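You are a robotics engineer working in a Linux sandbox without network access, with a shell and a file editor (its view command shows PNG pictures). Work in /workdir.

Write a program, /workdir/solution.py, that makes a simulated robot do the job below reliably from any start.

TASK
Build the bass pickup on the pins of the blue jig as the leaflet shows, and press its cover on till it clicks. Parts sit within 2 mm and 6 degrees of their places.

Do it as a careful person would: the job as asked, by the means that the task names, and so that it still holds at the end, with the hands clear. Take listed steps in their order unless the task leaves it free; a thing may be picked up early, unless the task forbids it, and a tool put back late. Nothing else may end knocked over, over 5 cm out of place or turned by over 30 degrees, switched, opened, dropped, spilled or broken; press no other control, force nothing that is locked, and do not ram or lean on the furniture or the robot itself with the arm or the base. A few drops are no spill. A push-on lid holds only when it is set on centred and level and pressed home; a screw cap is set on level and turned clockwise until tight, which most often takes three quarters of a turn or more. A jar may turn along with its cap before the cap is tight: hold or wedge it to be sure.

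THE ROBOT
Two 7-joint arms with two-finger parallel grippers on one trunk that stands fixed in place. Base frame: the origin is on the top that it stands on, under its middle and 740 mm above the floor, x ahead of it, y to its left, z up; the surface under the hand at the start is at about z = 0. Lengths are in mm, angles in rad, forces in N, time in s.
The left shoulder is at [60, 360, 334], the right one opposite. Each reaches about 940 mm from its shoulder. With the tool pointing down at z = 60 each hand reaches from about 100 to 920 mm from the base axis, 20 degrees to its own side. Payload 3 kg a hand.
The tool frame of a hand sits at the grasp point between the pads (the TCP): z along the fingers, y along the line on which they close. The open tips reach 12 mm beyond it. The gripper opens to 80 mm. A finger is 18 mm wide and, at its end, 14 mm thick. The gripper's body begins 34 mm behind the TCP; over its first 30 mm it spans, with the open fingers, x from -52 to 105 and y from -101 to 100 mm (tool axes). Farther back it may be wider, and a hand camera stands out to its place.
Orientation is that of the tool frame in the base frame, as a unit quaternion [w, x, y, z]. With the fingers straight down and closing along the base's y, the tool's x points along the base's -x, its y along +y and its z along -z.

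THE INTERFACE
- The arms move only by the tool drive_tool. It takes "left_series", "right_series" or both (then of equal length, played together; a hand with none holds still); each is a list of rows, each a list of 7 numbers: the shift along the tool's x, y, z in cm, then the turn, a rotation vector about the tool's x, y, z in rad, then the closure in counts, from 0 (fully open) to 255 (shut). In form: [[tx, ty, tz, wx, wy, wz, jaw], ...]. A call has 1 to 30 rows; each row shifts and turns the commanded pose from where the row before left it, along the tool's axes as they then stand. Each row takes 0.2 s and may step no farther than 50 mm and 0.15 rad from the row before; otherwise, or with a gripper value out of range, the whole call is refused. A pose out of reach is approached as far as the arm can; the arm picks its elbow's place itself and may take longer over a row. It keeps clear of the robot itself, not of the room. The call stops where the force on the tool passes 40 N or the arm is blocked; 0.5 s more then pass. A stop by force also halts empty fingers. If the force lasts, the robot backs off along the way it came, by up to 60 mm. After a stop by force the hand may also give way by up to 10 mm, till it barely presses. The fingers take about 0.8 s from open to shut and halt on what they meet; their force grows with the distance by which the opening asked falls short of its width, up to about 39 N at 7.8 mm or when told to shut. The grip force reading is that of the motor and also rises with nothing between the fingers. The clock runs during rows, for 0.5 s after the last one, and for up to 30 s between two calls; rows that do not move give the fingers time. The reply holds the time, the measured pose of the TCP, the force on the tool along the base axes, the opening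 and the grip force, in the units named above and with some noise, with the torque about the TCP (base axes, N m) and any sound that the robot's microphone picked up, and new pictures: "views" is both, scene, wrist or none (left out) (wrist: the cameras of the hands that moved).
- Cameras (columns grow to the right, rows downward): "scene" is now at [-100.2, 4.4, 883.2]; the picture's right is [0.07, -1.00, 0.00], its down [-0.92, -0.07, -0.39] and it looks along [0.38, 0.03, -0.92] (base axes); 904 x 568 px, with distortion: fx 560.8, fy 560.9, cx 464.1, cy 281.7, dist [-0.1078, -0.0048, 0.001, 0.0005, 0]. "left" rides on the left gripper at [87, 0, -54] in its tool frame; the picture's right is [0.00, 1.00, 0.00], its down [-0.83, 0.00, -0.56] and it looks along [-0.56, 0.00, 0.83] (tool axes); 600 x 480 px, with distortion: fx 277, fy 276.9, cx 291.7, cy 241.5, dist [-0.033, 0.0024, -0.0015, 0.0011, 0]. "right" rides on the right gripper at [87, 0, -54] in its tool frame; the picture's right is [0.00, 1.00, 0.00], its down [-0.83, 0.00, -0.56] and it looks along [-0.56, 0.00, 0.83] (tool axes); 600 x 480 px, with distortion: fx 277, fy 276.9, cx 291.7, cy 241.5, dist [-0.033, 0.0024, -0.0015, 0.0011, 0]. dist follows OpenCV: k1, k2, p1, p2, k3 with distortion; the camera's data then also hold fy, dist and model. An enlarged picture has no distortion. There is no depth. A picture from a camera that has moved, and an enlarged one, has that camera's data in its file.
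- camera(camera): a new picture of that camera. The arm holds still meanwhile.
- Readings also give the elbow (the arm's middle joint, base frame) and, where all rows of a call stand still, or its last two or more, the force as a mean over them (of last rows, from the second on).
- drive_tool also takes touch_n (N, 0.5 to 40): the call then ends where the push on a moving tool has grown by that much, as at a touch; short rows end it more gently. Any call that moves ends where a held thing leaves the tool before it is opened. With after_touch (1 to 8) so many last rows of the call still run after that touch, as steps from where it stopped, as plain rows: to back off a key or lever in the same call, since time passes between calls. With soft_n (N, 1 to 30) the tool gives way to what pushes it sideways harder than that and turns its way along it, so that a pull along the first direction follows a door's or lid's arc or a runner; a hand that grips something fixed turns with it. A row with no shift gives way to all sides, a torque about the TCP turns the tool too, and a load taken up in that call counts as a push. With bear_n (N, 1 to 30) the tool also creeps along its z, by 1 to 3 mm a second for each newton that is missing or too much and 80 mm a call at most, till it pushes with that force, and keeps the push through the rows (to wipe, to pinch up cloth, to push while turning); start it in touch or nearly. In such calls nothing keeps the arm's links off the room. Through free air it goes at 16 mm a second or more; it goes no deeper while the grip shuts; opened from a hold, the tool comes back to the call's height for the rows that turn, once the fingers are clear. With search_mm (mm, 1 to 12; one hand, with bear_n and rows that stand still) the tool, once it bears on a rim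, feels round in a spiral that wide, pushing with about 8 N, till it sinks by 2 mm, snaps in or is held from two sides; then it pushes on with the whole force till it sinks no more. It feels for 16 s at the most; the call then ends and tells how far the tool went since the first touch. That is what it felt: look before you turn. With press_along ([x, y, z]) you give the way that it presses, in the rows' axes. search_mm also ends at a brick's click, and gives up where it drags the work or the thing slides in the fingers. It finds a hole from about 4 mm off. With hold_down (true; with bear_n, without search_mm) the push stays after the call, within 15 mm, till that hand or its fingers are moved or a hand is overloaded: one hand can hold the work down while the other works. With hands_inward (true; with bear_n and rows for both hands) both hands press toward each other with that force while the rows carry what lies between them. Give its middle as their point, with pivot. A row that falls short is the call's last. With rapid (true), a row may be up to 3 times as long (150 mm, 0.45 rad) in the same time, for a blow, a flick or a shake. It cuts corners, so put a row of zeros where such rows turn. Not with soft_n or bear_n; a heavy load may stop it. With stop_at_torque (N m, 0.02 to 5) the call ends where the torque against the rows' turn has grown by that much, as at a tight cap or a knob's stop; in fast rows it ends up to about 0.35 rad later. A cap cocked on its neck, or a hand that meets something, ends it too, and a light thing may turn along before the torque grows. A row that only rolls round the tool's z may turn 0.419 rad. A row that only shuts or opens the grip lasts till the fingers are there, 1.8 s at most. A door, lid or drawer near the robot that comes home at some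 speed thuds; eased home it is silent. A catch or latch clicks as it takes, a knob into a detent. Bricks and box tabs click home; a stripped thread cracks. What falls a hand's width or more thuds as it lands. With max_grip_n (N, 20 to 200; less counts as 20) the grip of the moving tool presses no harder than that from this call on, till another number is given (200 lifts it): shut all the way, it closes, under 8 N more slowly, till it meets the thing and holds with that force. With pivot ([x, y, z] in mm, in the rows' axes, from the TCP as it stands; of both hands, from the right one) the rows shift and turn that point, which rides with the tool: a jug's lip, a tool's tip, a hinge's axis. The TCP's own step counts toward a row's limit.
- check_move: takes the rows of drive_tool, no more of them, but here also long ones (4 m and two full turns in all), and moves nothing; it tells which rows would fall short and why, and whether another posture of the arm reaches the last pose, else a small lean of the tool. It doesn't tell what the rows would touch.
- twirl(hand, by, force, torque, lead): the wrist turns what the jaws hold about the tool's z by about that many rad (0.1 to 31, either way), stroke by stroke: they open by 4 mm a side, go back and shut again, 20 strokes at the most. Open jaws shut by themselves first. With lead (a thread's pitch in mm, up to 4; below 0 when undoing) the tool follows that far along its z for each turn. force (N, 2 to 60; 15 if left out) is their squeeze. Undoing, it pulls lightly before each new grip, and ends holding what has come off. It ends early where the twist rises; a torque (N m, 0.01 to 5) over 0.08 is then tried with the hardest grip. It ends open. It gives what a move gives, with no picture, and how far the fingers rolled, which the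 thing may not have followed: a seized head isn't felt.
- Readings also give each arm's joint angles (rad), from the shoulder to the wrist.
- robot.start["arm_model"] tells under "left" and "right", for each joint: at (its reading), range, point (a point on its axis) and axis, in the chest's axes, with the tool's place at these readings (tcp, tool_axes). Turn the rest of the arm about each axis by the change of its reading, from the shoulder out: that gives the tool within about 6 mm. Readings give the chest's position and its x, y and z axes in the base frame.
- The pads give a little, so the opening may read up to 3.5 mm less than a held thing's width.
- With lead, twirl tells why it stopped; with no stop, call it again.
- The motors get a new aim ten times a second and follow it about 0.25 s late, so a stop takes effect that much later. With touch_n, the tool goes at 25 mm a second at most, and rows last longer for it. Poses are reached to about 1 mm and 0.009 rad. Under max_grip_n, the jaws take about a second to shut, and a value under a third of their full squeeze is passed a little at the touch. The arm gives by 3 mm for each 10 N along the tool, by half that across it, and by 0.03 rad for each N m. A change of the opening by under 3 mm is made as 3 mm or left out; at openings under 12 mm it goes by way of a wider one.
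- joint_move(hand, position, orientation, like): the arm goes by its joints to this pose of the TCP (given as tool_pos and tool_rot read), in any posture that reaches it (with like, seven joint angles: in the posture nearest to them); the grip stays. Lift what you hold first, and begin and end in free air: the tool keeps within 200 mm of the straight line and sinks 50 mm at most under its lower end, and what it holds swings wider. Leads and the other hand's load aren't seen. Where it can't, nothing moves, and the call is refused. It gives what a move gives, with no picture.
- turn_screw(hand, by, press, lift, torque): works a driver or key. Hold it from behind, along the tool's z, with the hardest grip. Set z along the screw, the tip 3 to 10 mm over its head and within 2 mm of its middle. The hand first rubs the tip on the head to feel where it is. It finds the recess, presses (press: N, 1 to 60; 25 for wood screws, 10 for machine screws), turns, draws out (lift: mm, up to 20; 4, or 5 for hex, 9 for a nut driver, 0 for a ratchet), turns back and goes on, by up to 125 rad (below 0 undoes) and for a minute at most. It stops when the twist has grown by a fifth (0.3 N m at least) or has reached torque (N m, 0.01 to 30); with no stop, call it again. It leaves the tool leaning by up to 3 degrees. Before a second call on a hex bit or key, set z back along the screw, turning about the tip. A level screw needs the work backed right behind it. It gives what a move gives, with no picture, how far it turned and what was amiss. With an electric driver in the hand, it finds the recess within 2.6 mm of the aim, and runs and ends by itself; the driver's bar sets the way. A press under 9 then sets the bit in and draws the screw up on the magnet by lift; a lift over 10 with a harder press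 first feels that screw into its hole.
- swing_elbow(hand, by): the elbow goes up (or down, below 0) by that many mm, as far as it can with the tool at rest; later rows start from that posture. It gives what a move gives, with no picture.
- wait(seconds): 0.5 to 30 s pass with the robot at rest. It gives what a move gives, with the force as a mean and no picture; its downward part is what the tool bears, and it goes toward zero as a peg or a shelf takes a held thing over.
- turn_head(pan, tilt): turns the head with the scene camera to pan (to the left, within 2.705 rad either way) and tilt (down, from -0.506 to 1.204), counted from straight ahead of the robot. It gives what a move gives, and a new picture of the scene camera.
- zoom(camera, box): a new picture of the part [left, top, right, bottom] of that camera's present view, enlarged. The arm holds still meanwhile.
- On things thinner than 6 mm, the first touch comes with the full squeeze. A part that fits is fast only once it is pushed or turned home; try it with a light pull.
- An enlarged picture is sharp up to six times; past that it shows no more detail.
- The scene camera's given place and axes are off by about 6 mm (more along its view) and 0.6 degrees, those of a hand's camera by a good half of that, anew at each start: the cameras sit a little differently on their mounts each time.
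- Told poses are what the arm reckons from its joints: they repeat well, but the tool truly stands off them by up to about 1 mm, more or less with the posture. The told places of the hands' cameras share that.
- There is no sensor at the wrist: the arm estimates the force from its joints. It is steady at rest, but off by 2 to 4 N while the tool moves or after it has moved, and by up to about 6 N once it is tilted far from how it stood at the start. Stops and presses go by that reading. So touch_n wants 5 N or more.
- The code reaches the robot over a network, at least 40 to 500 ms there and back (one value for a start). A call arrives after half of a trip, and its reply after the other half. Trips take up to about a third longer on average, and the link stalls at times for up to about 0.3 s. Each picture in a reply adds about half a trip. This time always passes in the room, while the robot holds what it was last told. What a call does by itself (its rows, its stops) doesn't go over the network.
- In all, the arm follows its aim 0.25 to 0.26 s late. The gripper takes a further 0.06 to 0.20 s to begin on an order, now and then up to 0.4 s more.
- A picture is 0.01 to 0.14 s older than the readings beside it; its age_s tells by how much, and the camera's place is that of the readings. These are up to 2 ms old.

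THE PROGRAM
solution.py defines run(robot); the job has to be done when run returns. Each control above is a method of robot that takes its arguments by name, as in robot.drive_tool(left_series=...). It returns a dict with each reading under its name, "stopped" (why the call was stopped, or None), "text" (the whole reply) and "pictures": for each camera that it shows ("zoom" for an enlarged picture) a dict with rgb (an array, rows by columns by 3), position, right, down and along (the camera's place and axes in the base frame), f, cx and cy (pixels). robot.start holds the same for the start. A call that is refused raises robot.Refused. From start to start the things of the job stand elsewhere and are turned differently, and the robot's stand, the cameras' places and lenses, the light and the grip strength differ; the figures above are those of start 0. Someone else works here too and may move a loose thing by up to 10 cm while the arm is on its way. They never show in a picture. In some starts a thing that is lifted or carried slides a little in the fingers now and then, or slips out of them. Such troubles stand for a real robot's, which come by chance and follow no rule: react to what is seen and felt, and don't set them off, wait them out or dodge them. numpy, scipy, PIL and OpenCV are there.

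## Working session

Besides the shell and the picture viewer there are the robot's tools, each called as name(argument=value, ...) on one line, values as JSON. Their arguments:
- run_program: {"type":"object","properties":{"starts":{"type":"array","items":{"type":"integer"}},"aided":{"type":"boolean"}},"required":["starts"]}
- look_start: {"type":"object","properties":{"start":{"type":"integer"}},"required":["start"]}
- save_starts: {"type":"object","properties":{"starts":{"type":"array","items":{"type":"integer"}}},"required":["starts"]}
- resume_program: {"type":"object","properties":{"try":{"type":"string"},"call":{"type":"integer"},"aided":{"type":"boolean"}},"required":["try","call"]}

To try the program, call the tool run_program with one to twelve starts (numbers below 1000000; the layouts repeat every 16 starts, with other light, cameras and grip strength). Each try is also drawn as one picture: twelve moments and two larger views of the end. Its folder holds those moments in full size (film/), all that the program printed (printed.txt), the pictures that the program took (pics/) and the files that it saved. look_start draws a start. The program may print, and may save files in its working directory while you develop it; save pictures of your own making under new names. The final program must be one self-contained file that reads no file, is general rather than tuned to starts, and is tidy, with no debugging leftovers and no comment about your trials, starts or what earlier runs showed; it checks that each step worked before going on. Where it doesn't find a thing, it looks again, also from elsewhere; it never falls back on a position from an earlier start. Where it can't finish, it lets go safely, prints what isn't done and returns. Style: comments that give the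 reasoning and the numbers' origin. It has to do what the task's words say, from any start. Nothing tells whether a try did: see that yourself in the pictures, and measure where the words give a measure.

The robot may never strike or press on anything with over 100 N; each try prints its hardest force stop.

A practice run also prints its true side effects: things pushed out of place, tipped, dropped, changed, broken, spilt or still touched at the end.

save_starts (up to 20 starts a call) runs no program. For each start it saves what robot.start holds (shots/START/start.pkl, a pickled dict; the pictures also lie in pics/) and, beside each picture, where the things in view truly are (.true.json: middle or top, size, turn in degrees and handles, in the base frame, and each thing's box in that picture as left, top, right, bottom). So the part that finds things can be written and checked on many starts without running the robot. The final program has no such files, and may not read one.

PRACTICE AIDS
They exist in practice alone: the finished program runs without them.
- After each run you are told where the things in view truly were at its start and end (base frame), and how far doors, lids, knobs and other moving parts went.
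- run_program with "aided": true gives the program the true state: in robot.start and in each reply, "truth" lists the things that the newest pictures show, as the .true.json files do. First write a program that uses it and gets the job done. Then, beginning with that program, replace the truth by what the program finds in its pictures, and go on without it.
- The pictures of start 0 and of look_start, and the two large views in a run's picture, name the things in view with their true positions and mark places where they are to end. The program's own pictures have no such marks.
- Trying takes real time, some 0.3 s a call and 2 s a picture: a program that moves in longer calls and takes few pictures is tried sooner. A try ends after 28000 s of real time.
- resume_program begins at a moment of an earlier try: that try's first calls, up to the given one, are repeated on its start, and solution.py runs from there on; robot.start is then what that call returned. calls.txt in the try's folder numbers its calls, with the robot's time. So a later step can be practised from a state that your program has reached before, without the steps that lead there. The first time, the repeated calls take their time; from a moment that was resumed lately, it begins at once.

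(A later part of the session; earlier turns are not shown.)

```bash
cd /workdir && ls . dev dev/parts && wc -l dev/parts/* && cat dev/parts/10_base.py dev/parts/20_shapes.py dev/parts/30_sight.py
```

```text
.:
dev
pics
runs
shots
solution.py
start0

dev:
a_self.py
build.py
cache16.pkl
cache17.pkl
cache18.pkl
cache19.pkl
cache20.pkl
cache21.pkl
cache22.pkl
cache23.pkl
cache24.pkl
cache25.pkl
cache26.pkl
cache27.pkl
cache28.pkl
cache29.pkl
cache30.pkl
cache31.pkl
ed.py
f1.py
f2.py
f3.py
f4.py
f5.py
f6.py
g1.pkl
g1.py
g2.pkl
g2.py
g3.py
g4.py
g5.py
geo.py
k0.py
k1.py
k2.py
load.py
mont.py
ov.py
p1.py
p2.py
p3.py
p4.py
p_self.py
parts
probe_lib.py
s0.py
s1.py
s2.py
s3.py
s4.py
s5.py
showlog.py
sp.sh
spy.py
t1.py
t2.py
t3.py
t4.py
t5.py

dev/parts:
10_base.py
20_shapes.py
30_sight.py
40_arm.py
50_room.py
55_survey.py
60_motion.py
70_plan.py
75_eyes.py
80_job.py
   96 dev/parts/10_base.py
  104 dev/parts/20_shapes.py
  137 dev/parts/30_sight.py
  123 dev/parts/40_arm.py
  117 dev/parts/50_room.py
  135 dev/parts/55_survey.py
  256 dev/parts/60_motion.py
  215 dev/parts/70_plan.py
  198 dev/parts/75_eyes.py
  209 dev/parts/80_job.py
 1590 total
import itertools
from collections import namedtuple

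import cv2
import numpy as np
from scipy.sparse.csgraph import dijkstra
from scipy.spatial.transform import Rotation

# ---------------------------------------------------------------- poses
# A pose is a 4 x 4 matrix in the base frame, lengths in mm.
DEG = np.pi / 180
SIDES = (-1, 1)


def pose(xyz=(0, 0, 0), turn=(0, 0, 0)):
    """The pose with this place and this rotation vector."""
    out = np.eye(4)
    out[:3, :3] = Rotation.from_rotvec(turn).as_matrix()
    out[:3, 3] = xyz
    return out


def flat(x, y, yaw=0.0, z=0.0):
    """The pose of a thing that stands level."""
    return pose((x, y, z), (0, 0, yaw))


def inverse(a):
    out = np.eye(4)
    out[:3, :3] = a[:3, :3].T
    out[:3, 3] = -a[:3, :3].T @ a[:3, 3]
    return out


def apply(a, points):
    return np.asarray(points, float) @ a[:3, :3].T + a[:3, 3]


def between(a, b):
    """Shift and rotation vector from pose a to pose b, in a's axes."""
    step = inverse(a) @ b
    return np.r_[step[:3, 3], Rotation.from_matrix(step[:3, :3]).as_rotvec()]


def moved(a, step):
    """The reverse of between()."""
    return a @ pose(step[:3], step[3:])


def shifted(a, x=0.0, y=0.0, z=0.0):
    """Pose a, shifted along the base's axes."""
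    return pose((x, y, z)) @ a


def blend(a, b, share):
    return moved(a, between(a, b) * share)


def yaw_of(a):
    return np.arctan2(a[1, 0], a[0, 0])


def tilt_of(a):
    return np.arccos(np.clip(a[2, 2], -1, 1))


def apart(a, b):
    """Distance of two poses in plan."""
    return np.hypot(*(a[:2, 3] - b[:2, 3]))


def unit(v):
    return v / np.maximum(np.linalg.norm(v, axis=-1, keepdims=True), 1e-9)


def wrap(angle, period=2 * np.pi):
    return (angle + period / 2) % period - period / 2


def spin(axis, angles):
    """A stack of rotation matrices about y (axis 1) or z (axis 2)."""
    i, j = (axis + 1) % 3, (axis + 2) % 3
    out = np.zeros(np.shape(angles) + (3, 3))
    out[..., axis, axis] = 1
    out[..., i, i] = out[..., j, j] = np.cos(angles)
    out[..., j, i] = np.sin(angles)
    out[..., i, j] = -np.sin(angles)
    return out


def hand_pose(xyz, yaw, lean=0.0):
    """The tool pointing down. At yaw 0 its camera is on the robot's side; a lean above 0
    lifts the camera, one below 0 lowers it."""
    return pose(xyz, (0, 0, yaw)) @ pose(turn=(0, np.pi + lean, 0))


# ---------------------------------------------------------------- shapes
MIRRORS = np.array([(a, b, 1) for a in SIDES for b in SIDES], float)


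class Shape:
    """A thing as a body (boxes) and as a camera sees it (points on its edges). Its x runs along
    it, and its origin is the middle of its underside.

    boxes are (x0, x1, y0, y1, z0, z1, radius of the corners in plan), rings are level circles
    (x, y, z, radius, and how many degrees the two faces there look up); both are mirrored in x and y.
    An edge point is a row: the middle of its fillet, its direction, the normals of the two faces
    that meet there, and the fillet's radius."""

    def __init__(self, name, size, boxes=None, rings=(), fillet=0.3, pitch=4.0):
        self.name, self.size = name, np.array(size, float)
        length, width, height = size
        if boxes is None:
            boxes = [(-length / 2, length / 2, -width / 2, width / 2, 0, height, fillet)]
        boxes = np.unique([[*np.sort(np.reshape(box[:6], (3, 2)).T * mirror, 0).ravel(), box[6]]
                           for box in boxes for mirror in MIRRORS], axis=0)
        self.boxes = boxes[:, :6].reshape(-1, 2, 3)
        rows = [row for box, corner in zip(self.boxes, boxes[:, 6])
                for row in self.box_edges(box, corner, fillet, pitch)]
        for x, y, z, radius, *ups in {(a * r[0], b * r[1], *r[2:]) for r in rings for a, b, _ in MIRRORS}:
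            for angle in np.arange(15, 360, 30 if radius < 3 else 20) * DEG:
                out = np.array([np.cos(angle), np.sin(angle), 0])
                faces = np.ravel([out * np.cos(up * DEG) + (0, 0, np.sin(up * DEG)) for up in ups])
                rows.append([*(radius * out + (x, y, z)), -out[1], out[0], 0, *faces, 0])
        self.edges = np.array(sorted(rows))

    def box_edges(self, box, corner, fillet, pitch):
        for along, ends in itertools.product(range(3), itertools.product((0, 1), (0, 1))):
            across = [axis for axis in range(3) if axis != along]
            faces = np.eye(3)[across] * np.take(SIDES, ends)[:, None]
            first, last = box[:, along] + np.array([1, -1]) * (1 + (corner if along < 2 else 0))
            if last < first or along == 2 and corner > fillet:
                continue
            count = int((last - first) / pitch) + 3
            for place in first + (last - first) * (np.arange(count) + 0.5) / count:
                point = np.full(3, place)
                point[across] = box[ends, across]
                # An edge stands free where three of the four quarters round it are air.
                quarters = point + 0.1 * MIRRORS[:, :2] @ faces
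                if ((quarters[:, None] > self.boxes[:, 0]) & (quarters[:, None] < self.boxes[:, 1])
                        ).all(2).any(1).sum() == 1:
                    yield [*(point - fillet * faces.sum(0)), *np.eye(3)[along], *faces.ravel(), fillet]

    def outline(self, eye):
        """The edge points that face an eye, and their directions. On a fillet the edge lies where
        the sight line grazes it; a wide fillet seen full on shows no edge."""
        middle, along, one, two, radius = np.split(self.edges, [3, 6, 9, 12], axis=1)
        a, b = (((eye - middle) * face).sum(1, keepdims=True) for face in (one, two))
        grazed = a * b < 0
        points = middle + radius * unit(np.where(grazed, one * abs(b) + two * abs(a), one + two))
        seen = (grazed | (a > 0) & (radius < 1))[:, 0]
        if len(self.boxes) > 1:
            seen &= ~hidden(points, eye, self.boxes, -0.25 - 0.45 * radius.max())
        return points[seen], along[seen]


def hidden(points, eye, boxes, grown):
    """Whether the sight line from each point to the eye runs through one of the boxes."""
    ray = (eye - points)[:, None] + 1e-9
    thin = (boxes[:, 1] - boxes[:, 0]) / 2 - 0.2
    grown = np.maximum(grown, -thin)
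    a, b = (boxes[:, 0] - grown - points[:, None]) / ray, (boxes[:, 1] + grown - points[:, None]) / ray
    enter, leave = np.minimum(a, b).max(2), np.maximum(a, b).min(2)
    return ((leave > np.maximum(enter, 0.01)) & (enter < 1)).any(1)


# All sizes were measured in enlarged pictures of the hand cameras.
PIN_X, POLE_XS, ROW_Y = 57.0, (-28.5, -9.5, 9.5, 28.5), 12.2
JIG = Shape("jig", (184, 80.4, 19.3), fillet=2.5, pitch=6,
            boxes=[(-70.3, 70.3, -40.2, 40.2, -2, 19.3, 2.5), (60, 92.1, -11.9, 11.9, -3, 2.7, 0),
                   (55.6, 58.4, -1.4, 1.4, 10, 27.3, 9)],
            rings=[(PIN_X, 0, 28.3, 1.1, 45, 90), (PIN_X, 0, 27.3, 2.0, 0, 45)])
PLATE = Shape("baseplate", (129, 57.2, 14.4), pitch=7, rings=[(PIN_X, 0, 1.9, 2.4, 90, 90)],
              boxes=[(-48.6, 48.6, -28.6, 28.6, 0, 1.9, 1.5), (40, 64.5, -9, 9, 0, 1.9, 3.5),   # floor, ears
                     (44.6, 46.2, -26.2, 26.2, 0, 14.4, 0), (34.1, 46.2, 24.7, 26.2, 0, 14.4, 0),  # walls
                     (-45, 45, 24.7, 26.2, 0, 4.8, 0), (-45, 45, 7.2, 17.1, 0, 4.8, 0)])       # lips, strips
SPACER = Shape("spacer", (88, 6.8, 7.8), fillet=0.4, pitch=5)
MAGNET = Shape("magnet", (88, 13.2, 7.9), fillet=0.4, pitch=5)
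COIL = Shape("coil", (88, 23.7, 13), fillet=0.2, rings=[(x, 0, 13, 5.06, 90, 90) for x in POLE_XS],
             boxes=[(-44, 44, -11.85, 11.85, 0, 1.2, 6), (-44, 44, -11.85, 11.85, 11.8, 13, 6),
                    (-41, 41, -10.5, 10.5, 0.5, 12.5, 99)])
COVER = Shape("cover", (97.2, 57.2, 24.1), fillet=1.2,
              rings=[(x, ROW_Y, 24.1, 5.6, 90, 90) for x in POLE_XS])
BLOCK = Shape("block", (136, 70, 14), fillet=1.0, pitch=6, rings=[(x, 18, 14, 5.2, 90, 90) for x in (17, 51)])
# A square bar whose fillets are half as wide as itself is a cylinder.
POLE = Shape("pole", (9.4, 9.4, 24), fillet=4.7, pitch=3,
             rings=[(0, 0, 24, 3.75, 45, 90), (0, 0, 23, 4.7, 0, 45),
                    (0, 0, 1, 4.7, 0, -45), (0, 0, 0, 3.75, -45, -90)])


class OpenFingers:
    """The sharp edges of the open fingers that their own camera sees, in the tool's axes."""
    size = np.array([18, 108, 15])
    lines = np.array([[(8.7, 49.45, -4.5), (8.7, 49.45, 6)], [(8.7, 54.4, -4), (8.7, 54.4, 6)],
                      [(8, 48.5, -5.4), (-8, 48.5, -5.4)], [(-8.85, 42, -5.4), (-8.95, 47.4, -5.4)],
                      [(8.7, 43, 9.65), (8.7, 52, 9.75)], [(8.7, 50, -5.75), (8.7, 53.6, -5.75)]])

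    def outline(self, _):
        a, b = np.vstack([self.lines, self.lines * (1, -1, 1)]).swapaxes(0, 1)
        return np.vstack(np.linspace(a, b, 10)), np.tile(unit(b - a), (10, 1))
# ---------------------------------------------------------------- measuring in pictures
def told_camera(picture):
    """The camera's pose as the robot tells it: x to the picture's right, y down, z ahead."""
    axes = np.transpose([picture["right"], picture["down"], picture["along"]])
    return pose(picture["position"], Rotation.from_matrix(axes).as_rotvec())


class View:
    """An enlarged picture (which has no distortion) and the camera that took it."""

    def __init__(self, picture, camera):
        self.pose, self.eye = camera, camera[:3, 3]
        self.f, self.centre = picture["f"], np.array([picture["cx"], picture["cy"]])
        self.rgb, self.maps = picture["rgb"], {}
        # The root evens out the grain, so that dark and bright edges count alike.
        self.image = cv2.GaussianBlur(12 * np.sqrt(self.rgb.astype(np.float32) + 8), (0, 0), 0.8)

    def edge_maps(self, shrink):
        """How clear an edge each pixel of the shrunk picture is on, for each of eight directions."""
        if shrink not in self.maps:
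            small = cv2.resize(self.image, None, fx=shrink, fy=shrink, interpolation=cv2.INTER_AREA)
            dx, dy = (cv2.Sobel(small, -1, *order) / 8 for order in ((1, 0), (0, 1)))
            across = np.array([np.linalg.norm(dx * np.cos(a) + dy * np.sin(a), axis=2)
                               for a in (np.arange(8) * np.pi / 8).astype(np.float32)])
            across = np.maximum(across - np.roll(across, 4, 0), 0)
            self.maps[shrink] = np.array([cv2.GaussianBlur(m / (m + 5), (0, 0), 0.8) for m in across])
        return self.maps[shrink]

    def pixels(self, points):
        local = (points - self.eye) @ self.pose[:3, :3]
        return (local[..., :2] / np.maximum(local[..., 2:], 1) * self.f + self.centre).astype(np.float32)

    def shows(self, points):
        uv = self.pixels(points)
        return ((uv > 4) & (uv < np.array(self.rgb.shape[1::-1]) - 5)).all(-1)

    def scale(self, point):
        """Pixels to the mm there."""
        return self.f / max((point - self.eye) @ self.pose[:3, 2], 20)

    def sample(self, image, points):
        return cv2.remap(image, self.pixels(points), None, cv2.INTER_LINEAR, borderMode=cv2.BORDER_REPLICATE)

    def edges(self, shape, at, hiders):
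        """The points of a shape's outline that this picture shows, and their directions, in the
        shape's axes. hiders are the (pose, boxes) of whatever else may be in the way."""
        points, along = shape.outline(apply(inverse(at), self.eye))
        world = apply(at, points)
        seen = self.shows(world)
        for place, boxes in hiders:
            seen &= ~hidden(apply(inverse(place), world), apply(inverse(place), self.eye), boxes, 0.2)
        return points[seen], along[seen]


def sweep(shape, guess, view, hiders, radius, turn):
    """The best of all poses on a 1 mm grid within radius (in plan) and turn of a guess, by how
    much edge of the right direction lies under the shape's outline."""
    shrink = min(1.0, 2 ** (np.round(2 * np.log2(2.5 / view.scale(guess[:3, 3]))) / 2))
    maps = view.edge_maps(shrink)
    steps = np.arange(-np.ceil(radius), radius + 0.5)
    grid = np.array([(x, y, 0) for x in steps for y in steps if np.hypot(x, y) <= radius + 0.5])
    count = int(turn * shape.size.max() / 2)
    best = (-1, guess)
    for yaw in np.linspace(-turn, turn, 2 * count + 1) if count else [0]:
        at = shifted(guess, *-guess[:3, 3])
        at = shifted(flat(0, 0, yaw) @ at, *guess[:3, 3])
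        points, along = view.edges(shape, at, hiders)
        if len(points) < 8:
            continue
        run = view.pixels(apply(at, points + along)) - view.pixels(apply(at, points))
        kind = np.round(np.arctan2(run[:, 0], -run[:, 1]) * 8 / np.pi).astype(int) % 8
        uv = ((view.pixels(apply(at, points) + grid[:, None]) + 0.5) * shrink).astype(int)
        uv = np.clip(uv, 0, np.array(maps.shape[:0:-1]) - 1)
        # Where the outline leaves a direction open, the guess stands.
        score = maps[kind, uv[..., 1], uv[..., 0]] @ shares(along) - 0.02 * np.linalg.norm(grid, axis=1) / radius
        if score.max() > best[0]:
            best = (score.max(), shifted(at, *grid[score.argmax()]))
    return best[1]


def shares(along):
    """Weights that add up to 1 and keep a bar's long edges from outvoting its ends."""
    weight = 1 / np.sqrt(((along @ along.T) ** 2).sum(1))
    return weight / weight.sum()


def fit(shape, guess, doubt, views, hiders=(), reach=1.5):
    """Pull a shape's outline onto the nearest edges in the views, from up to reach mm away.

    doubt says how far the guess may be off: mm along and degrees about the shape's axes.
    Returns the pose and its support, the share of the outline that lies on an edge."""
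    trust = 1 / (np.array(doubt) * (1, 1, 1, DEG, DEG, DEG)) ** 2
    at, support = guess, 0.0
    for span in np.r_[reach, np.geomspace(reach, 0.25, 6), 0.25]:
        normal, pull = np.diag(trust), -trust * between(guess, at)
        hits, directions = [], []
        for view in views:
            points, along = view.edges(shape, at, hiders)
            if not len(points):
                continue
            pixel = 1 / view.scale(apply(at, points.mean(0)))
            width = span + 0.5 * pixel
            across = unit(np.cross(along, points - apply(inverse(at), view.eye)))
            offset, weight = nearest_edge(view, at, points, along, across, width, pixel)
            hits.append(weight * (abs(offset) < 0.2 + pixel))
            directions.append(along)
            # 0.15 mm a point allows for shading, which shifts whole edges alike.
            weight = weight / (1 + (2 * offset / width) ** 2) / np.hypot(0.15, 0.4 * pixel) ** 2
            slope = np.c_[across, np.cross(points, across)]
            normal = normal + slope.T @ (slope * weight[:, None])
            pull = pull + slope.T @ (weight * offset)
        if sum(map(len, hits)) < 8:
            return guess, 0.0
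        at = moved(at, np.linalg.solve(normal, pull))
        support = np.concatenate(hits) @ shares(np.vstack(directions))
    return at, support


def best_fit(shape, guesses, *details):
    return max((fit(shape, guess, *details) for guess in guesses), key=lambda result: result[1])


def nearest_edge(view, at, points, along, across, width, pixel):
    """For each point, how far across its edge the picture's best step in colour lies (mm), and
    how clear that step is (0 to 1). Strong steps and near ones are preferred."""
    count = int(5 * width / pixel) + 5
    offsets = np.arange(-count, count + 1) * pixel / 2
    line = points[:, None] + across[:, None] * offsets[:, None]
    colour = np.mean([view.sample(view.image, apply(at, line + k * along[:, None]))
                      for k in np.linspace(-0.5, 0.5, 4)], axis=0)
    step = np.linalg.norm(colour[:, 4:] - colour[:, :-4], axis=2) / 2
    before, here, after, offsets = step[:, :-2], step[:, 1:-1], step[:, 2:], offsets[3:-3]
    score = ((here >= before) & (here > after)) * here / (here + 8) * np.exp(-0.5 * (offsets / width) ** 2)
    best = np.arange(len(points)), score.argmax(1)
    a, b, c = before[best], here[best], after[best]
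    offset = offsets[best[1]] + pixel / 4 * np.clip((a - c) / np.minimum(a - 2 * b + c, -1e-6), -1, 1)
    return offset, np.clip((b - 1.5) / 4, 0, 1) * (score[best] > 0.02)
```

```bash
cd /workdir && cat dev/parts/40_arm.py dev/parts/50_room.py
```

```text
# ---------------------------------------------------------------- the arms' geometry
# Link lengths are those of robot.start["arm_model"] with every joint at zero; the left arm is
# the mirror image of the right one.
UPPER_ARM, FOREARM, WRIST = np.array([82.5, 0, 316]), np.array([-82.5, 0, 384]), np.array([-88., 0, 207])
SHOULDERS = {"left": np.array([60., 360, 334]), "right": np.array([60., -360, 334])}


def beads(*runs):
    """Spheres [x, y, z, radius], strung along runs of (from, to, radius, count)."""
    return np.array([[*p, radius] for a, b, radius, count in runs for p in np.linspace(a, b, count)])


# The links as spheres, each in the axes that follow joint 1, 2 ... 7, sized from pictures of the
# arm. The last set is the gripper about the TCP; its two small beads stand for the corners that
# reach x = -52 and, at the camera, x = 105, both 44 mm behind the TCP.
LINKS = [beads(((0, -72, 0), (0, 0, -110), 57, 3)),
         beads(((0, 72, 0), (0, 0, 130), 57, 3), ((0, 0, 0), (0, 0, 0), 57, 1)),
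         beads(((0, 0, 200), (82, 55, 316), 57, 3)),
         beads(((0, -55, 0), (-82, 0, 110), 57, 3), ((0, 0, 0), (0, 0, 0), 57, 1)),
         beads(((0, 0, -225), (0, 0, -185), 56, 2), ((0, 45, -140), (0, 82, 0), 47, 4)),
         beads(((0, 0, 0), (-45, 0, 0), 52, 2), ((-88, 0, -40), (-88, 0, 65), 46, 3)),
         beads(((0, -76, -62), (0, 76, -62), 28, 7), ((0, -72, -94), (0, 72, -94), 32, 6),
               ((-39, 0, -57), (-39, 0, -57), 16, 1), ((86, 0, -62), (86, 0, -62), 24, 1),
               ((55, 0, -80), (55, 0, -125), 28, 2))]
# What never moves: the head's mast with its foot and bracket, and the arms' bases.
MAST = beads(((0, 0, 22), (0, 0, 22), 57, 1), ((0, 0, 65), (0, 0, 65), 45, 1),
             ((58, -14, 97), (-90, -14, 97), 21, 7), ((58, 14, 97), (-90, 14, 97), 21, 7),
             ((0, 0, 130), (-60, 0, 900), 30, 22))
BASES = np.vstack([beads(((x, y, 10), (x, y, 80), 72, 3), ((x, y, 130), (x, y, 230), 58, 3),
                         ((x - 40, y - 50, 15), (x - 40, y + 50, 15), 48, 2),
                         ((x - 50, y, 60), (x - 90, y, 50), 72, 2)) for x, y, _ in SHOULDERS.values()])
# An arm keeps SELF_GAP mm from the robot. check_move shows that the robot itself wants 35 mm
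# round the bases; the slim mast may be passed at 7.
SELF_GAP = 20.0
KEEP_OFF = np.vstack([MAST - (0, 0, 0, 13), BASES + (0, 0, 0, 15)])


def gaps(a, b):
    """Least gap between the spheres of each set in a (sets, n, 4) and those of b."""
    b = np.broadcast_to(b, (len(a),) + b.shape[-2:])
    square = ((a[..., :3] ** 2).sum(-1)[:, :, None] + (b[..., :3] ** 2).sum(-1)[:, None]
              - 2 * a[..., :3] @ b[..., :3].transpose(0, 2, 1))
    return (np.sqrt(np.maximum(square, 0)) - a[..., 3, None] - b[:, None, :, 3]).min((1, 2))


class Kinematics:
    """Where one arm's links are for given joint angles, and the reverse."""

    def __init__(self, side, start):
        self.shoulder = SHOULDERS[side]
        mirror = -1 if side == "left" else 1
        self.signs = np.array([mirror, 1] * 3 + [mirror])
        self.limits = np.array(start["arm_model"][side]["range"]).T
        self.links = [link * (1, mirror, 1, 1) for link in LINKS]

    def frames(self, joints):
        """Origin and axes after each joint, for a stack of postures."""
        angles = np.atleast_2d(joints) * self.signs
        axes = list(itertools.accumulate((spin(2 - i % 2, angles[:, i]) for i in range(7)), np.matmul))
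        shoulder = np.tile(self.shoulder, (len(angles), 1))
        elbow = shoulder + axes[2] @ UPPER_ARM
        wrist = elbow + axes[3] @ FOREARM
        return [shoulder] * 3 + [elbow, wrist, wrist, wrist + axes[5] @ WRIST], axes

    def tool(self, joints):
        origins, axes = self.frames(joints)
        out = pose(origins[6][0])
        out[:3, :3] = axes[6][0]
        return out

    def spheres(self, joints):
        """For each link, its spheres in the base frame: (postures, n, 4)."""
        out = []
        for origin, axes, link in zip(*self.frames(joints), self.links):
            centres = origin[:, None] + link[:, :3] @ axes.transpose(0, 2, 1)
            out.append(np.dstack([centres, np.tile(link[:, 3], (len(origin), 1))]))
        return out

    def postures(self, tool, rolls=None):
        """All postures that reach a pose. Once the last joint is chosen, the rest follows in
        closed form, two ways at the wrist and two at the shoulder."""
        if rolls is None:
            outward = tool[:3, :3].T @ (tool[:3, 3] - self.shoulder - WRIST[2] * tool[:3, 2])
            normal = np.cross(outward, tool[2, :3])       # the roll that keeps the elbow upright
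            rolls = np.arctan2(normal[0], normal[1]) + np.arange(0, 360, 5) * DEG
        else:
            rolls = rolls * self.signs[6]
        sixth = tool[:3, :3] @ spin(2, -rolls)
        back = self.shoulder - (tool[:3, 3] - sixth @ WRIST)
        a, b = np.linalg.norm(UPPER_ARM), np.linalg.norm(FOREARM)
        bend = ((back ** 2).sum(1) - a * a - b * b) / (2 * a * b)
        straight = np.arctan2(UPPER_ARM[0], UPPER_ARM[2]) - np.arctan2(FOREARM[0], FOREARM[2])
        q4 = straight + np.arccos(np.clip(bend, -1, 1))
        u = -(spin(1, -q4) @ UPPER_ARM + FOREARM)
        v = np.einsum("nji,nj->ni", sixth, back)
        sine = -v[:, 1] / u[:, 0]
        good = (abs(bend) < 1) & (abs(sine) < 1)
        rolls, sixth, q4, u, v, sine = (x[good] for x in (rolls, sixth, q4, u, v, sine))
        found = []
        for q5 in (np.arcsin(sine), np.pi - np.arcsin(sine)):
            q6 = np.arctan2(u[:, 0] * np.cos(q5), u[:, 2]) - np.arctan2(v[:, 0], v[:, 2])
            third = sixth @ spin(1, -q6) @ spin(2, -q5) @ spin(1, -q4)
            for s in SIDES:
                found.append(np.c_[np.arctan2(s * third[:, 1, 2], s * third[:, 0, 2]),
                                   s * np.arccos(np.clip(third[:, 2, 2], -1, 1)),
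                                   np.arctan2(s * third[:, 2, 1], -s * third[:, 2, 0]), q4, q5, q6, rolls])
        middle = self.limits.mean(0)
        joints = middle + wrap(np.vstack(found) * self.signs - middle)
        return joints[self.slack(joints) > 0.03]

    def slack(self, joints):
        """How far the nearest joint is from its end."""
        return np.minimum(joints - self.limits[0], self.limits[1] - joints).min(-1)

    def clearance(self, joints, other):
        """Least gap to the robot itself; other holds the spheres of the other arm."""
        links = self.spheres(joints)
        outer = np.hstack(links[4:])
        return np.minimum.reduce([gaps(np.hstack(links[2:]), np.vstack([KEEP_OFF, other])),
                                  gaps(outer, np.hstack(links[:2])),
                                  gaps(links[6], np.hstack(links[2:4] + [links[4][:, :4]]))])


# ---------------------------------------------------------------- what the hands must keep off
LEVEL = np.eye(4)
LYING = pose((-12, 0, 4.7), (0, 90 * DEG, 0))     # a pole on its side, from the spot under its middle


class Thing:
    """A thing in the room."""

    def __init__(self, shape, at):
        self.shape, self.at = shape, at
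        self.support = 0.0                # how well its outline matched when it was last measured
        self.exact = False                # a hand's camera has measured it from close by
        self.fitted = False               # it is the jig, or sits on it

    @property
    def middle(self):
        return apply(self.at, (0, 0, self.shape.size[2] / 2))

    @property
    def upright(self):
        return self.at[2, 2] > 0.7

    @property
    def ground(self):
        """The level pose under its middle."""
        along = self.at[:3, 0 if self.upright else 2]
        return flat(*self.middle[:2], np.arctan2(along[1], along[0]), self.at[2, 3] * self.upright)

    def corners(self, at=None):
        box = self.shape.size * (MIRRORS / (2, 2, 1))
        return apply(self.at if at is None else at, np.vstack([box, box * (1, 1, 0)]))

    def overlaps(self, other):
        """Whether its middle lies on the other's ground; two cameras may differ by 10 mm on that."""
        gap = Solids([(other.at, other.shape.boxes, 0)]).ball_gaps(np.array([[[*self.middle[:2], 1, 0]]]))[0]
        return gap < (8 if other.shape is self.shape is POLE else 1.5)

    def measure(self, view, hiders, radius, turn):
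        """Look for it within radius and turn, resting on the table as before. Whether it was found."""
        if self.shape is POLE:
            turn *= 0 if self.upright else 4
        plumb = abs(self.at[2, :3]) > 0.7
        doubt = np.r_[np.where(plumb, 0.5, 3), np.where(plumb, turn / DEG + 0.01, 0.15)]
        guess = sweep(self.shape, self.at, view, hiders, radius, turn)
        at, self.support = fit(self.shape, guess, doubt, [view], hiders, 1.0)
        # A pole's flanks mirror the table, so less of its outline shows.
        found = self.support > (0.35 if self.shape is POLE else 0.55)
        if found:
            self.at = at
        return found


class Solids:
    """A set of boxes, given as (pose, boxes in its axes, mm to grow them by in plan)."""

    def __init__(self, bodies):
        self.axes = np.array([at[:3, :3] for at, boxes, _ in bodies for _ in boxes])
        self.middles = np.vstack([apply(at, boxes.mean(1)) for at, boxes, _ in bodies])
        self.halves = np.vstack([(boxes[:, 1] - boxes[:, 0]) / 2 + grown * (1 - at[2, :3] ** 2)
                                 for at, boxes, grown in bodies])

    def ball_gaps(self, balls):
        """Least gap to each set of spheres (sets, n, 4)."""
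        local = (balls[..., :3] @ self.axes.transpose(1, 0, 2).reshape(3, -1)).reshape(*balls.shape[:2], -1, 3)
        beyond = abs(local - np.einsum("mi,mij->mj", self.middles, self.axes)) - self.halves
        return (outside(beyond).min(2) - balls[..., 3]).min(1)

    def box_gaps(self, poses, boxes):
        """Least gap to the boxes for each of their poses. It is taken along the axes of either
        box, which may understate the gap but never overstates it."""
        poses = np.reshape(poses, (-1, 4, 4))
        halves = (boxes[:, 1] - boxes[:, 0]) / 2
        turn = poses[:, None, :3, :3].swapaxes(2, 3) @ self.axes
        offset = (self.middles - poses[:, None, :3, 3]) @ poses[:, :3, :3]
        offset = offset[:, :, None] - boxes.mean(1)
        mine = abs(offset) - halves - self.halves[:, None] @ abs(turn).swapaxes(2, 3)
        theirs = abs(offset @ turn) - self.halves[:, None] - halves @ abs(turn)
        return np.maximum(outside(mine), outside(theirs)).min((1, 2))


def outside(beyond):
    """Signed distance from a box, given how far a point lies beyond its faces along each axis."""
    return np.sqrt((np.maximum(beyond, 0) ** 2).sum(-1)) + np.minimum(beyond.max(-1), 0)


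def finger_boxes(inner, outer=None):
    """The room that both fingers take between two openings, in the tool's axes. A finger is 18
    by 14 at its end and thickens from 5 mm behind the TCP."""
    a, b = inner / 2, (inner if outer is None else outer) / 2
    boxes = np.array([[(-9, a, -5), (9, b + 14.5, TIP)], [(-9.5, a + 4, -14), (9.5, b + 19, -5)],
                      [(-10, a + 4, -24), (10, b + 23, -14)], [(-11, a, -36), (11, b + 28, -24)]])
    return np.vstack([boxes, np.sort(boxes * (1, -1, 1), axis=1)])


TIP = 12.0


def layer(top):
    """A solid that fills everything below this height."""
    return LEVEL, np.array([[(-2000, -2000, -500), (2000, 2000, top)]]), 0


class Room:
    """The things on the table, and the fixtures round them as (pose, boxes, mm they may be off)."""

    def __init__(self):
        self.things, self.fixtures = [], []

    def loose(self, *shapes):
        return [t for t in self.things if t.shape in shapes and not t.fitted]

    def solids(self, *but, floor=-2.5):
        """The table is taken 2.5 mm low: unlike the things on it, its place is sure."""
        return Solids([layer(floor)] + self.fixtures + [(t.at, t.shape.boxes, 0) for t in self.things if t not in but])

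    def hiders(self, *but):
        return [(t.at, t.shape.boxes) for t in self.things if t not in but]
```

```bash
cd /workdir && cat dev/parts/55_survey.py dev/parts/60_motion.py
```

```text
# ---------------------------------------------------------------- finding things on the table
CELL = 1.5
# Tones are (mean, spread) of red cast, brightness and blue cast, as logs against the table's
# green. They were measured on each thing's top, and hold under any light and camera.
WOOD, DARK = ((0.38, 0.44, -0.2), (0.08, 0.35, 0.1)), ((0.22, -0.55, 0.16), (0.08, 0.45, 0.08))
STEEL = ((0.23, 0.45, 0.1), (0.07, 0.4, 0.07))
# How a thing may rest on the table: its pose there, its top (length, width, height), its tone.
LOOKS = {JIG: [(LEVEL, (140, 80, 19), ((-0.1, -0.3, 0.65), (0.25, 0.6, 0.22)))],
         BLOCK: [(LEVEL, BLOCK.size, WOOD)],
         COVER: [(LEVEL, COVER.size, ((0.27, 0.65, -0.01), (0.08, 0.35, 0.12)))],
         PLATE: [(LEVEL, (97, 57, 5), ((0.38, 0.45, -0.35), (0.2, 0.7, 0.6)))],
         COIL: [(LEVEL, COIL.size, DARK)], MAGNET: [(LEVEL, MAGNET.size, DARK)],
         SPACER: [(LEVEL, SPACER.size, WOOD)],
         POLE: [(LEVEL, (7, 7, 24), STEEL), (LYING, (22, 7, 8), STEEL)]}


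def blobs(mask, size):
    """The parts of a mask that a square of this many mm fits into, with the corners it misses."""
    square, step = (np.ones((int(mm / CELL) | 1,) * 2, np.uint8) for mm in (size, size / 7))
    mask = cv2.medianBlur(np.uint8(mask), 5)
    return cv2.dilate(cv2.morphologyEx(mask, cv2.MORPH_OPEN, square), step) & mask > 0


class Map:
    """A part of the table from above, made from enlarged views of one camera. Each point is drawn
    where its sight line meets the table. spheres and hiders are the robot's parts in the way."""

    def __init__(self, views, low, high, centre, spheres, hiders=()):
        self.views, self.eye, self.low, self.hiders = views, views[0].eye, np.array(low), list(hiders)
        self.places = np.dstack(np.meshgrid(*map(np.arange, low, high, (CELL, CELL)), 0, indexing="ij"))
        self.tones = np.zeros(self.places.shape, np.float32)
        self.seen = np.zeros(self.places.shape[:2], bool)
        for view in views:
            shown = view.shows(self.places)
            tones = np.log(view.sample(view.rgb, self.places) + np.float32(1))
            tones[..., ::2] -= tones[..., 1:2]
            green = shown & (tones[..., ::2].max(2) < -0.05)
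            if green.sum() > 500:
                tones -= np.median(tones[green], axis=0)
                green &= abs(tones[..., ::2]).max(2) < 0.06
                weight, light = (cv2.blur(np.float32(a), (81, 81)) for a in (green, green * tones[..., 1]))
                tones[..., 1] -= light / (weight + 0.01)
                self.tones[shown & ~self.seen] = tones[shown & ~self.seen]
                self.seen |= shown
        self.bare = self.seen & (abs(self.tones[..., ::2]).max(2) < 0.11)
        rays, robot = np.float32(unit(self.places - self.eye)), np.zeros_like(self.seen)
        for *ball, radius in spheres - (*self.eye, -15):
            if np.linalg.norm(ball) > radius + 30:
                robot |= rays @ np.float32(ball) > np.sqrt(np.dot(ball, ball) - radius ** 2)
        # The spheres are fatter than the robot: small things beside it stay in sight.
        self.seen &= ~(robot & blobs(~self.bare, 27))
        # No loose thing is 130 mm across: what is, is a leaflet, a wall or the floor.
        self.big = blobs(~self.bare, 130) & self.seen
        self.open = self.seen & ~self.big & ~np.maximum.accumulate(self.big & (self.places[..., 0] > 400))
        self.open &= (self.places[..., 0] < 620) & (np.linalg.norm(self.places[..., :2] - centre, axis=2) < 520)

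    def is_bare(self, thing):
        """Whether bare table shows where the thing's top would."""
        top = np.r_[thing.middle[:2], thing.corners()[:, 2].max()]
        spot = self.eye + (top - self.eye) * self.eye[2] / (self.eye[2] - top[2])
        cell = np.clip((spot[:2] - self.low) / CELL, 0, np.array(self.bare.shape) - 1)
        return self.bare[tuple(cell.astype(int))]

    def spots(self):
        """Places with 10 mm of bare table round them, on a 24 mm grid, well out from the mast."""
        roomy = (cv2.erode(np.uint8(self.bare), np.ones((15, 15))) > 0) & (self.places[..., 0] > 150)
        return self.places[::16, ::16, :2][roomy[::16, ::16]]

    def candidates(self, top, tone):
        """(score, pose) wherever a rectangle of that tone stands out from what is round it."""
        like = np.exp(-(((self.tones - np.float32(tone[0])) / np.float32(tone[1])) ** 2).sum(2) ** 2 / 6) * self.open
        scale = self.eye[2] / (self.eye[2] - top[2])
        half = np.array(top[:2]) / 2 * scale
        reach = int((np.hypot(*half) + 10) / CELL)
        grid = np.dstack(np.mgrid[-reach:reach + 1, -reach:reach + 1]) * CELL
        yaws, kernels = np.arange(0, np.pi, max(4 / half[0], 5 * DEG) if top[0] > top[1] else np.pi), []
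        for yaw in yaws:
            beyond = abs(grid @ spin(2, yaw)[:2, :2]) - half
            rim = (beyond.max(2) > 3) & (beyond.max(2) < 8)
            inside, ends, sides = beyond.max(2) < 0, rim & (beyond[..., 1] < 0), rim & (beyond[..., 0] < 0)
            kernels.append(inside / inside.sum() - 0.5 * (ends / ends.sum() + sides / sides.sum()))
        patches = cv2.dilate(np.uint8(like > 0.3), np.ones((13, 13)))
        for column, row, columns, rows, _ in cv2.connectedComponentsWithStats(patches)[2][1:]:
            part = np.s_[row:row + rows, column:column + columns]
            if like[part].sum() > 0.15 * inside.sum():
                scores = np.array([cv2.filter2D(like[part], -1, k, borderType=cv2.BORDER_CONSTANT) for k in kernels])
                best = scores.max(0)
                while best.max() > 0.15:
                    i, j = map(int, np.unravel_index(best.argmax(), best.shape))
                    spot = self.eye + (self.places[part][i, j] - self.eye) / scale
                    yield best[i, j], flat(*spot[:2], yaws[scores[:, i, j].argmax()])
                    cv2.circle(best, (j, i), int((half.mean() + 5) / CELL), 0, -1)

    def find(self, counts, known):
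        """Up to so many things of each shape, besides the known ones. Tones propose them, and
        their outlines have to bear that out."""
        found = []

        def free(thing):
            return not any(thing.overlaps(other) for other in known + found)

        for shape, count in counts.items():
            hiders, hits = self.hiders + [(t.at, t.shape.boxes) for t in known + found], []
            for rest, top, tone in LOOKS[shape] if count > 0 else ():
                tried = []
                for score, spot in sorted(self.candidates(top, tone), key=lambda c: -c[0]):
                    thing = Thing(shape, spot @ rest)
                    if len(tried) < count + 3 and sum(m > 1.05 for m, _ in tried) < count and free(thing):
                        view = max(self.views, key=lambda v: v.shows(thing.corners()).mean() * v.f ** 0.1)
                        borne_out = thing.measure(view, hiders, 2 + shape.size.max() / 12, 6 * DEG)
                        tried.append((borne_out * (thing.support + 0.5 * score), thing))
                hits += tried
            for merit, thing in sorted(hits, key=lambda hit: -hit[0]):
                if count and merit > (0.9 if thing.upright else 0.72) and free(thing):
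                    found.append(thing)
                    count -= 1
        return found

    def fixtures(self):
        """The leaflets, which lean back by 20 degrees, as slabs that rise from the far end of the
        bare table, and the wall at the table's right end."""
        x, y = self.places[:, 0, 0], self.places[0, :, 1]
        ends = self.big & np.roll(~self.big & self.seen, 3, 0) & (x[:, None] > 350)
        fronts = np.where(ends.any(0), x[ends.argmax(0)], np.inf)
        out = []
        for first in range(0, len(y) - 30, 30):
            front = np.sort(fronts[first:first + 30])[4]
            if np.isfinite(front):
                slab = np.array([[(0, -5, 0), (150, 30 * CELL + 5, 285)]])
                out.append((pose((front, y[first], 0), (0, 20 * DEG, 0)), slab, 3))
        ends = self.big & np.roll(self.bare, -3, 1) & (y < -450)
        if ends.any(1).sum() > 30:
            wall = np.median(y[ends.argmax(1)][ends.any(1)])
            out.append((np.eye(4), np.array([[(-600, wall - 200, 0), (1000, wall, 1200)]]), 5))
        return out
# ---------------------------------------------------------------- moving an arm
class Setback(Exception):
    """A step did not work out; the job goes on from what a new look shows."""


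# Where the robot says a hand camera rides, in the tool's axes.
CAMERA = pose((86.65, 0, -53.65), (0, 0, 90 * DEG)) @ pose(turn=(-34.2 * DEG, 0, 0))
# Folded up over its own side of the table, an arm hides little and is out of the other's way.
PARKED = np.array([0, -0.5, 0, 2.3, 0, 1.34, 0])
HOVER = 40.0
# The most that each joint turns in one joint_move (rad), so that it keeps to the checked route.
STRIDES = np.array([0.8, 0.8, 0.8, 0.8, 1.2, 1.2, 2.5])
RANDOM = np.random.default_rng(0)


class Arm:
    """One arm with its hand, its camera, and what it holds."""

    def __init__(self, robot, side, room, readings):
        self.robot, self.side, self.room, self.readings = robot, side, room, readings
        self.model = Kinematics(side, robot.start)
        self.other = None
        self.aim = self.tool              # the commanded pose, from which the next row counts
        self.opening = 80.0               # as commanded
        self.mount = np.eye(4)            # from the told camera to the true one
        self.clicked = False              # a click was heard since the last thing was taken up
        self.held = self.hold = self.span = None   # a thing, its pose in the tool's axes, the opening on it

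    def read(self, name):
        return np.array(self.readings[f"{self.side}_{name}"], float)

    @property
    def tool(self):
        return pose(self.read("tool_pos"), Rotation.from_quat(np.roll(self.read("tool_rot"), -1)).as_rotvec())

    @property
    def joints(self):
        return self.read("joint angles")

    @property
    def width(self):
        return float(self.read("gripper_width"))

    @property
    def parked(self):
        return abs(self.joints - PARKED).max() < 0.05

    def note(self, reply):
        self.readings.update(reply)
        self.clicked |= any(line.startswith("heard") and ("snap" in line or "click" in line)
                            for line in reply["text"].splitlines())
        thing = self.held
        if thing:
            thing.at = self.tool @ self.hold
            if self.width < self.span - 2.5:
                self.held, self.aim = None, self.tool
                self.room.things.remove(thing)
                raise Setback(f"the {thing.shape.name} slipped out of the fingers")
        return reply

    def take_up(self, thing):
        self.held, self.hold, self.span, self.clicked = thing, inverse(self.tool) @ thing.at, self.width, False

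    def let_go(self, play):
        """Open by so much more than the part's width; the pads have given by about 1 mm."""
        self.held = None
        self.set_opening(self.span + 1 + play)

    # ---- straight moves
    def rows(self, legs):
        """Rows through legs of (pose, mm a row); a row turns by 0.004 rad for each of those mm."""
        rows, at, jaw = [], self.aim, round(255 * (1 - self.opening / 80))
        for goal, pace in legs:
            shift, turn = goal[:3, 3] - at[:3, 3], between(at, goal)[3:]
            count = max(1, int(np.ceil(max(np.linalg.norm(shift) / pace,
                                           np.linalg.norm(turn) / min(0.14, 0.01 * pace)) - 0.01)))
            for i in range(count):
                local = shift @ (at @ pose(turn=turn * i / count))[:3, :3]
                rows.append([*(local / count / 10).tolist(), *(turn / count).tolist(), jaw])
            at = goal
        return rows

    def drive(self, *legs, **options):
        """Move along the legs. The reply's "stopped" tells whether something ended it early."""
        rows, path = self.rows(legs), [self.aim] + [goal for goal, _ in legs]
        for first in range(0, len(rows), 30):
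            reply = self.note(self.robot.drive_tool(**{self.side + "_series": rows[first:first + 30]}, **options))
            if reply["stopped"]:
                break
        # After a touch the next row counts from the path, as far along as the tool got; after
        # any other stop or a press, from where the tool is.
        self.aim, tool = path[-1], self.tool
        if "row's line" in (reply["stopped"] or ""):
            line = [blend(a, b, share) for a, b in zip(path, path[1:]) for share in np.linspace(0, 1, 200)]
            self.aim = min(line, key=lambda at: np.linalg.norm(at[:3, 3] - tool[:3, 3]))
        elif reply["stopped"] or "bear_n" in options:
            self.aim = tool
        return reply

    def rise(self):
        """Straight up by HOVER, gently at first."""
        if self.drive((shifted(self.aim, z=6), 3), (shifted(self.aim, z=HOVER), 12))["stopped"]:
            raise Setback("the hand is caught")

    def can_drive(self, *poses):
        text = self.robot.check_move(**{self.side + "_series": self.rows([(p, 40) for p in poses])})["text"]
        return "fall short" not in text

    def set_opening(self, opening):
        self.opening = float(np.clip(opening, 0, 80))
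        if abs(self.opening - self.width) > 1:
            self.drive((self.aim, 1))

    # ---- postures and paths
    def self_gaps(self, joints, other_joints):
        return self.model.clearance(joints, np.hstack(self.other.model.spheres(other_joints))[0])

    def tool_boxes(self):
        boxes = finger_boxes(self.width)
        if self.held:
            corners = self.held.corners(self.hold)
            boxes = np.vstack([boxes, [[corners.min(0), corners.max(0)]]])
        return boxes

    def room_gaps(self, joints, solids):
        return solids.ball_gaps(np.hstack(self.model.spheres(joints)[1:]))

    def strain(self, joints):
        """How awkward postures are: the robot steers its rows toward an upright elbow, and cannot
        follow them well near the end of a joint."""
        return (abs(joints[:, 2]) + 0.6 * abs(joints[:, 4]) + 0.15 * abs(joints[:, 0])
                + 6 * np.maximum(0.3 - self.model.slack(joints), 0))

    def best_postures(self, poses, solids):
        """Clear postures for a series of nearby poses, each next to the one before, and their
        cost; None if there are none."""
        chain = cost = None
        for at in poses:
            joints = self.model.postures(at)
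            if len(joints):
                own = self.self_gaps(joints, PARKED)
                joints, own = joints[own > SELF_GAP], own[own > SELF_GAP]
            if len(joints):
                room = self.room_gaps(joints, solids)
                extra = self.strain(joints) + 0.05 * np.maximum(45 - own, 0) + 0.1 * np.maximum(12 - room, 0)
                joints, extra = joints[room > 3], extra[room > 3]
            if not len(joints):
                return None
            if chain is None:
                chain, cost = joints[:, None], extra
                continue
            change = abs(joints[:, None] - chain[:, -1]).max(2)
            total = cost + np.where(change < 0.6, change, np.inf)
            chain, cost = np.concatenate([chain[total.argmin(1)], joints[:, None]], 1), total.min(1) + extra
        return (chain[cost.argmin()], cost.min() / len(poses)) if np.isfinite(cost.min()) else None

    def margins(self, joints, solids):
        """By how much each posture is clearer than a passing arm needs to be: (postures, 3)."""
        origins, axes = self.model.frames(joints)
        tools = np.tile(np.eye(4), (len(joints), 1, 1))
        tools[:, :3, :3], tools[:, :3, 3] = axes[6], origins[6]
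        return np.c_[self.self_gaps(joints, self.other.joints) - SELF_GAP - 10,
                     self.room_gaps(joints, solids) - 20,
                     solids.box_gaps(tools, self.tool_boxes()) - 15]

    def route(self, goal, refused):
        """A short chain of postures to the goal whose straight joint moves are clear: a lazy
        search through the two ends lifted, and more and more postures drawn round them."""
        # Kept 15 mm over a floor at 15, the hand also clears parts that were moved unseen.
        solids, start = self.room.solids(self.held, floor=15), self.joints
        nodes = [start, goal]
        for end, lift in itertools.product((start, goal), (35, 100)):
            near = self.model.postures(shifted(self.model.tool(end), z=lift))
            if len(near):
                nodes.append(near[abs(near - end).max(1).argmin()])
        # An end may be closer to things than a passing arm should be; no closer, then, near it.
        allowed = np.minimum(self.margins(np.array([start, goal]), solids), 0) - 1
        known = {}

        def clear(a, b):
            if not any(abs(np.r_[a, b] - move).max() < 0.1 for move in refused):
                line = np.linspace(a, b, int(abs(b - a).max() / 0.04) + 2)
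                near = np.clip(2 - 3 * abs(line[:, None] - np.array([start, goal])).max(2), 0, 1)
                return (self.margins(line, solids) > (near[..., None] * allowed).min(1)).all()

        for spread in (0, 0.2, 0.4, 0.6, 0.9):
            if spread:
                drawn = RANDOM.dirichlet((0.6, 0.6, 0.6), 60) @ [start, goal, PARKED]
                drawn = np.clip(drawn + spread * RANDOM.normal(size=drawn.shape), *(self.model.limits.T + (0.1, -0.1)).T)
                nodes += list(drawn[(self.margins(drawn, solids) > 0).all(1)][:25])
            lengths = 0.3 + np.linalg.norm((np.array(nodes)[:, None] - nodes) * (2, 2, 1.5, 2, 1, 1, 0.5), axis=2)
            for _ in range(150):
                for (i, j), good in known.items():
                    lengths[i, j] *= bool(good)
                before = dijkstra(lengths, indices=0, return_predecessors=True)[1]
                if before[1] < 0:
                    break
                path = [1]
                while path[0]:
                    path.insert(0, before[path[0]])
                for i, j in zip(path, path[1:]):
                    if (i, j) not in known:
                        known[i, j] = clear(nodes[i], nodes[j])
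                    if not known[i, j]:
                        break
                else:
                    return [nodes[i] for i in path[1:]]
        raise Setback("no clear way for the arm")

    def travel(self, goal):
        """Go to a posture by the joints. joint_move knows nothing of the room and picks its own
        way, so it gets short pieces of a checked route."""
        refused = []
        while abs(goal - self.joints).max() > 0.03 and len(refused) < 7:
            try:
                for node in self.route(goal, refused):
                    start = self.joints
                    for joints in np.linspace(start, node, int((abs(node - start) / STRIDES).max()) + 2)[1:]:
                        self.joint_move(joints)
                return
            except self.robot.Refused:
                refused.append(np.r_[start, node])
        if len(refused) == 7:
            raise Setback("the robot finds no way there")

    def joint_move(self, joints):
        goal = self.model.tool(joints)
        reply = self.note(self.robot.joint_move(
            hand=self.side, position=goal[:3, 3].tolist(), like=joints.tolist(),
            orientation=np.roll(Rotation.from_matrix(goal[:3, :3]).as_quat(), 1).tolist()))
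        self.aim = self.tool if reply["stopped"] else goal
        if reply["stopped"]:
            raise Setback(f"the arm was stopped on its way: {reply['stopped']}")

    # ---- the hand's camera
    def look(self, points, border=8.0):
        """An enlarged view of these points and border mm round them."""
        camera = self.tool @ CAMERA @ self.mount
        local = apply(inverse(camera), points)
        local[:, 2] = np.maximum(local[:, 2], 10)
        lens = self.robot.start["pictures"][self.side]
        size = np.array(lens["rgb"].shape[1::-1])
        uv, pad = local[:, :2] / local[:, 2:] * lens["f"] + (lens["cx"], lens["cy"]), border * lens["f"] / local[:, 2:]
        low, high = (uv - pad).min(0), (uv + pad).max(0)
        # Past six times a picture gains nothing.
        span = size * np.clip(((high - low) / size).max(), 1 / 6, 1)
        corner = np.clip((low + high - span) / 2, 0, size - span)
        picture = self.robot.zoom(camera=self.side, box=[*corner.tolist(), *(corner + span).tolist()])["pictures"]["zoom"]
        # The picture's axes are told more finely than the tool's; its place is taken from the
        # tool's, so that both share one error.
        camera = told_camera(picture)
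        camera[:3, 3] = self.read("tool_pos") + camera[:3, :3] @ CAMERA[:3, :3].T @ CAMERA[:3, 3]
        view = View(picture, camera @ self.mount)
        view.tool = camera @ inverse(CAMERA)
        return view
```

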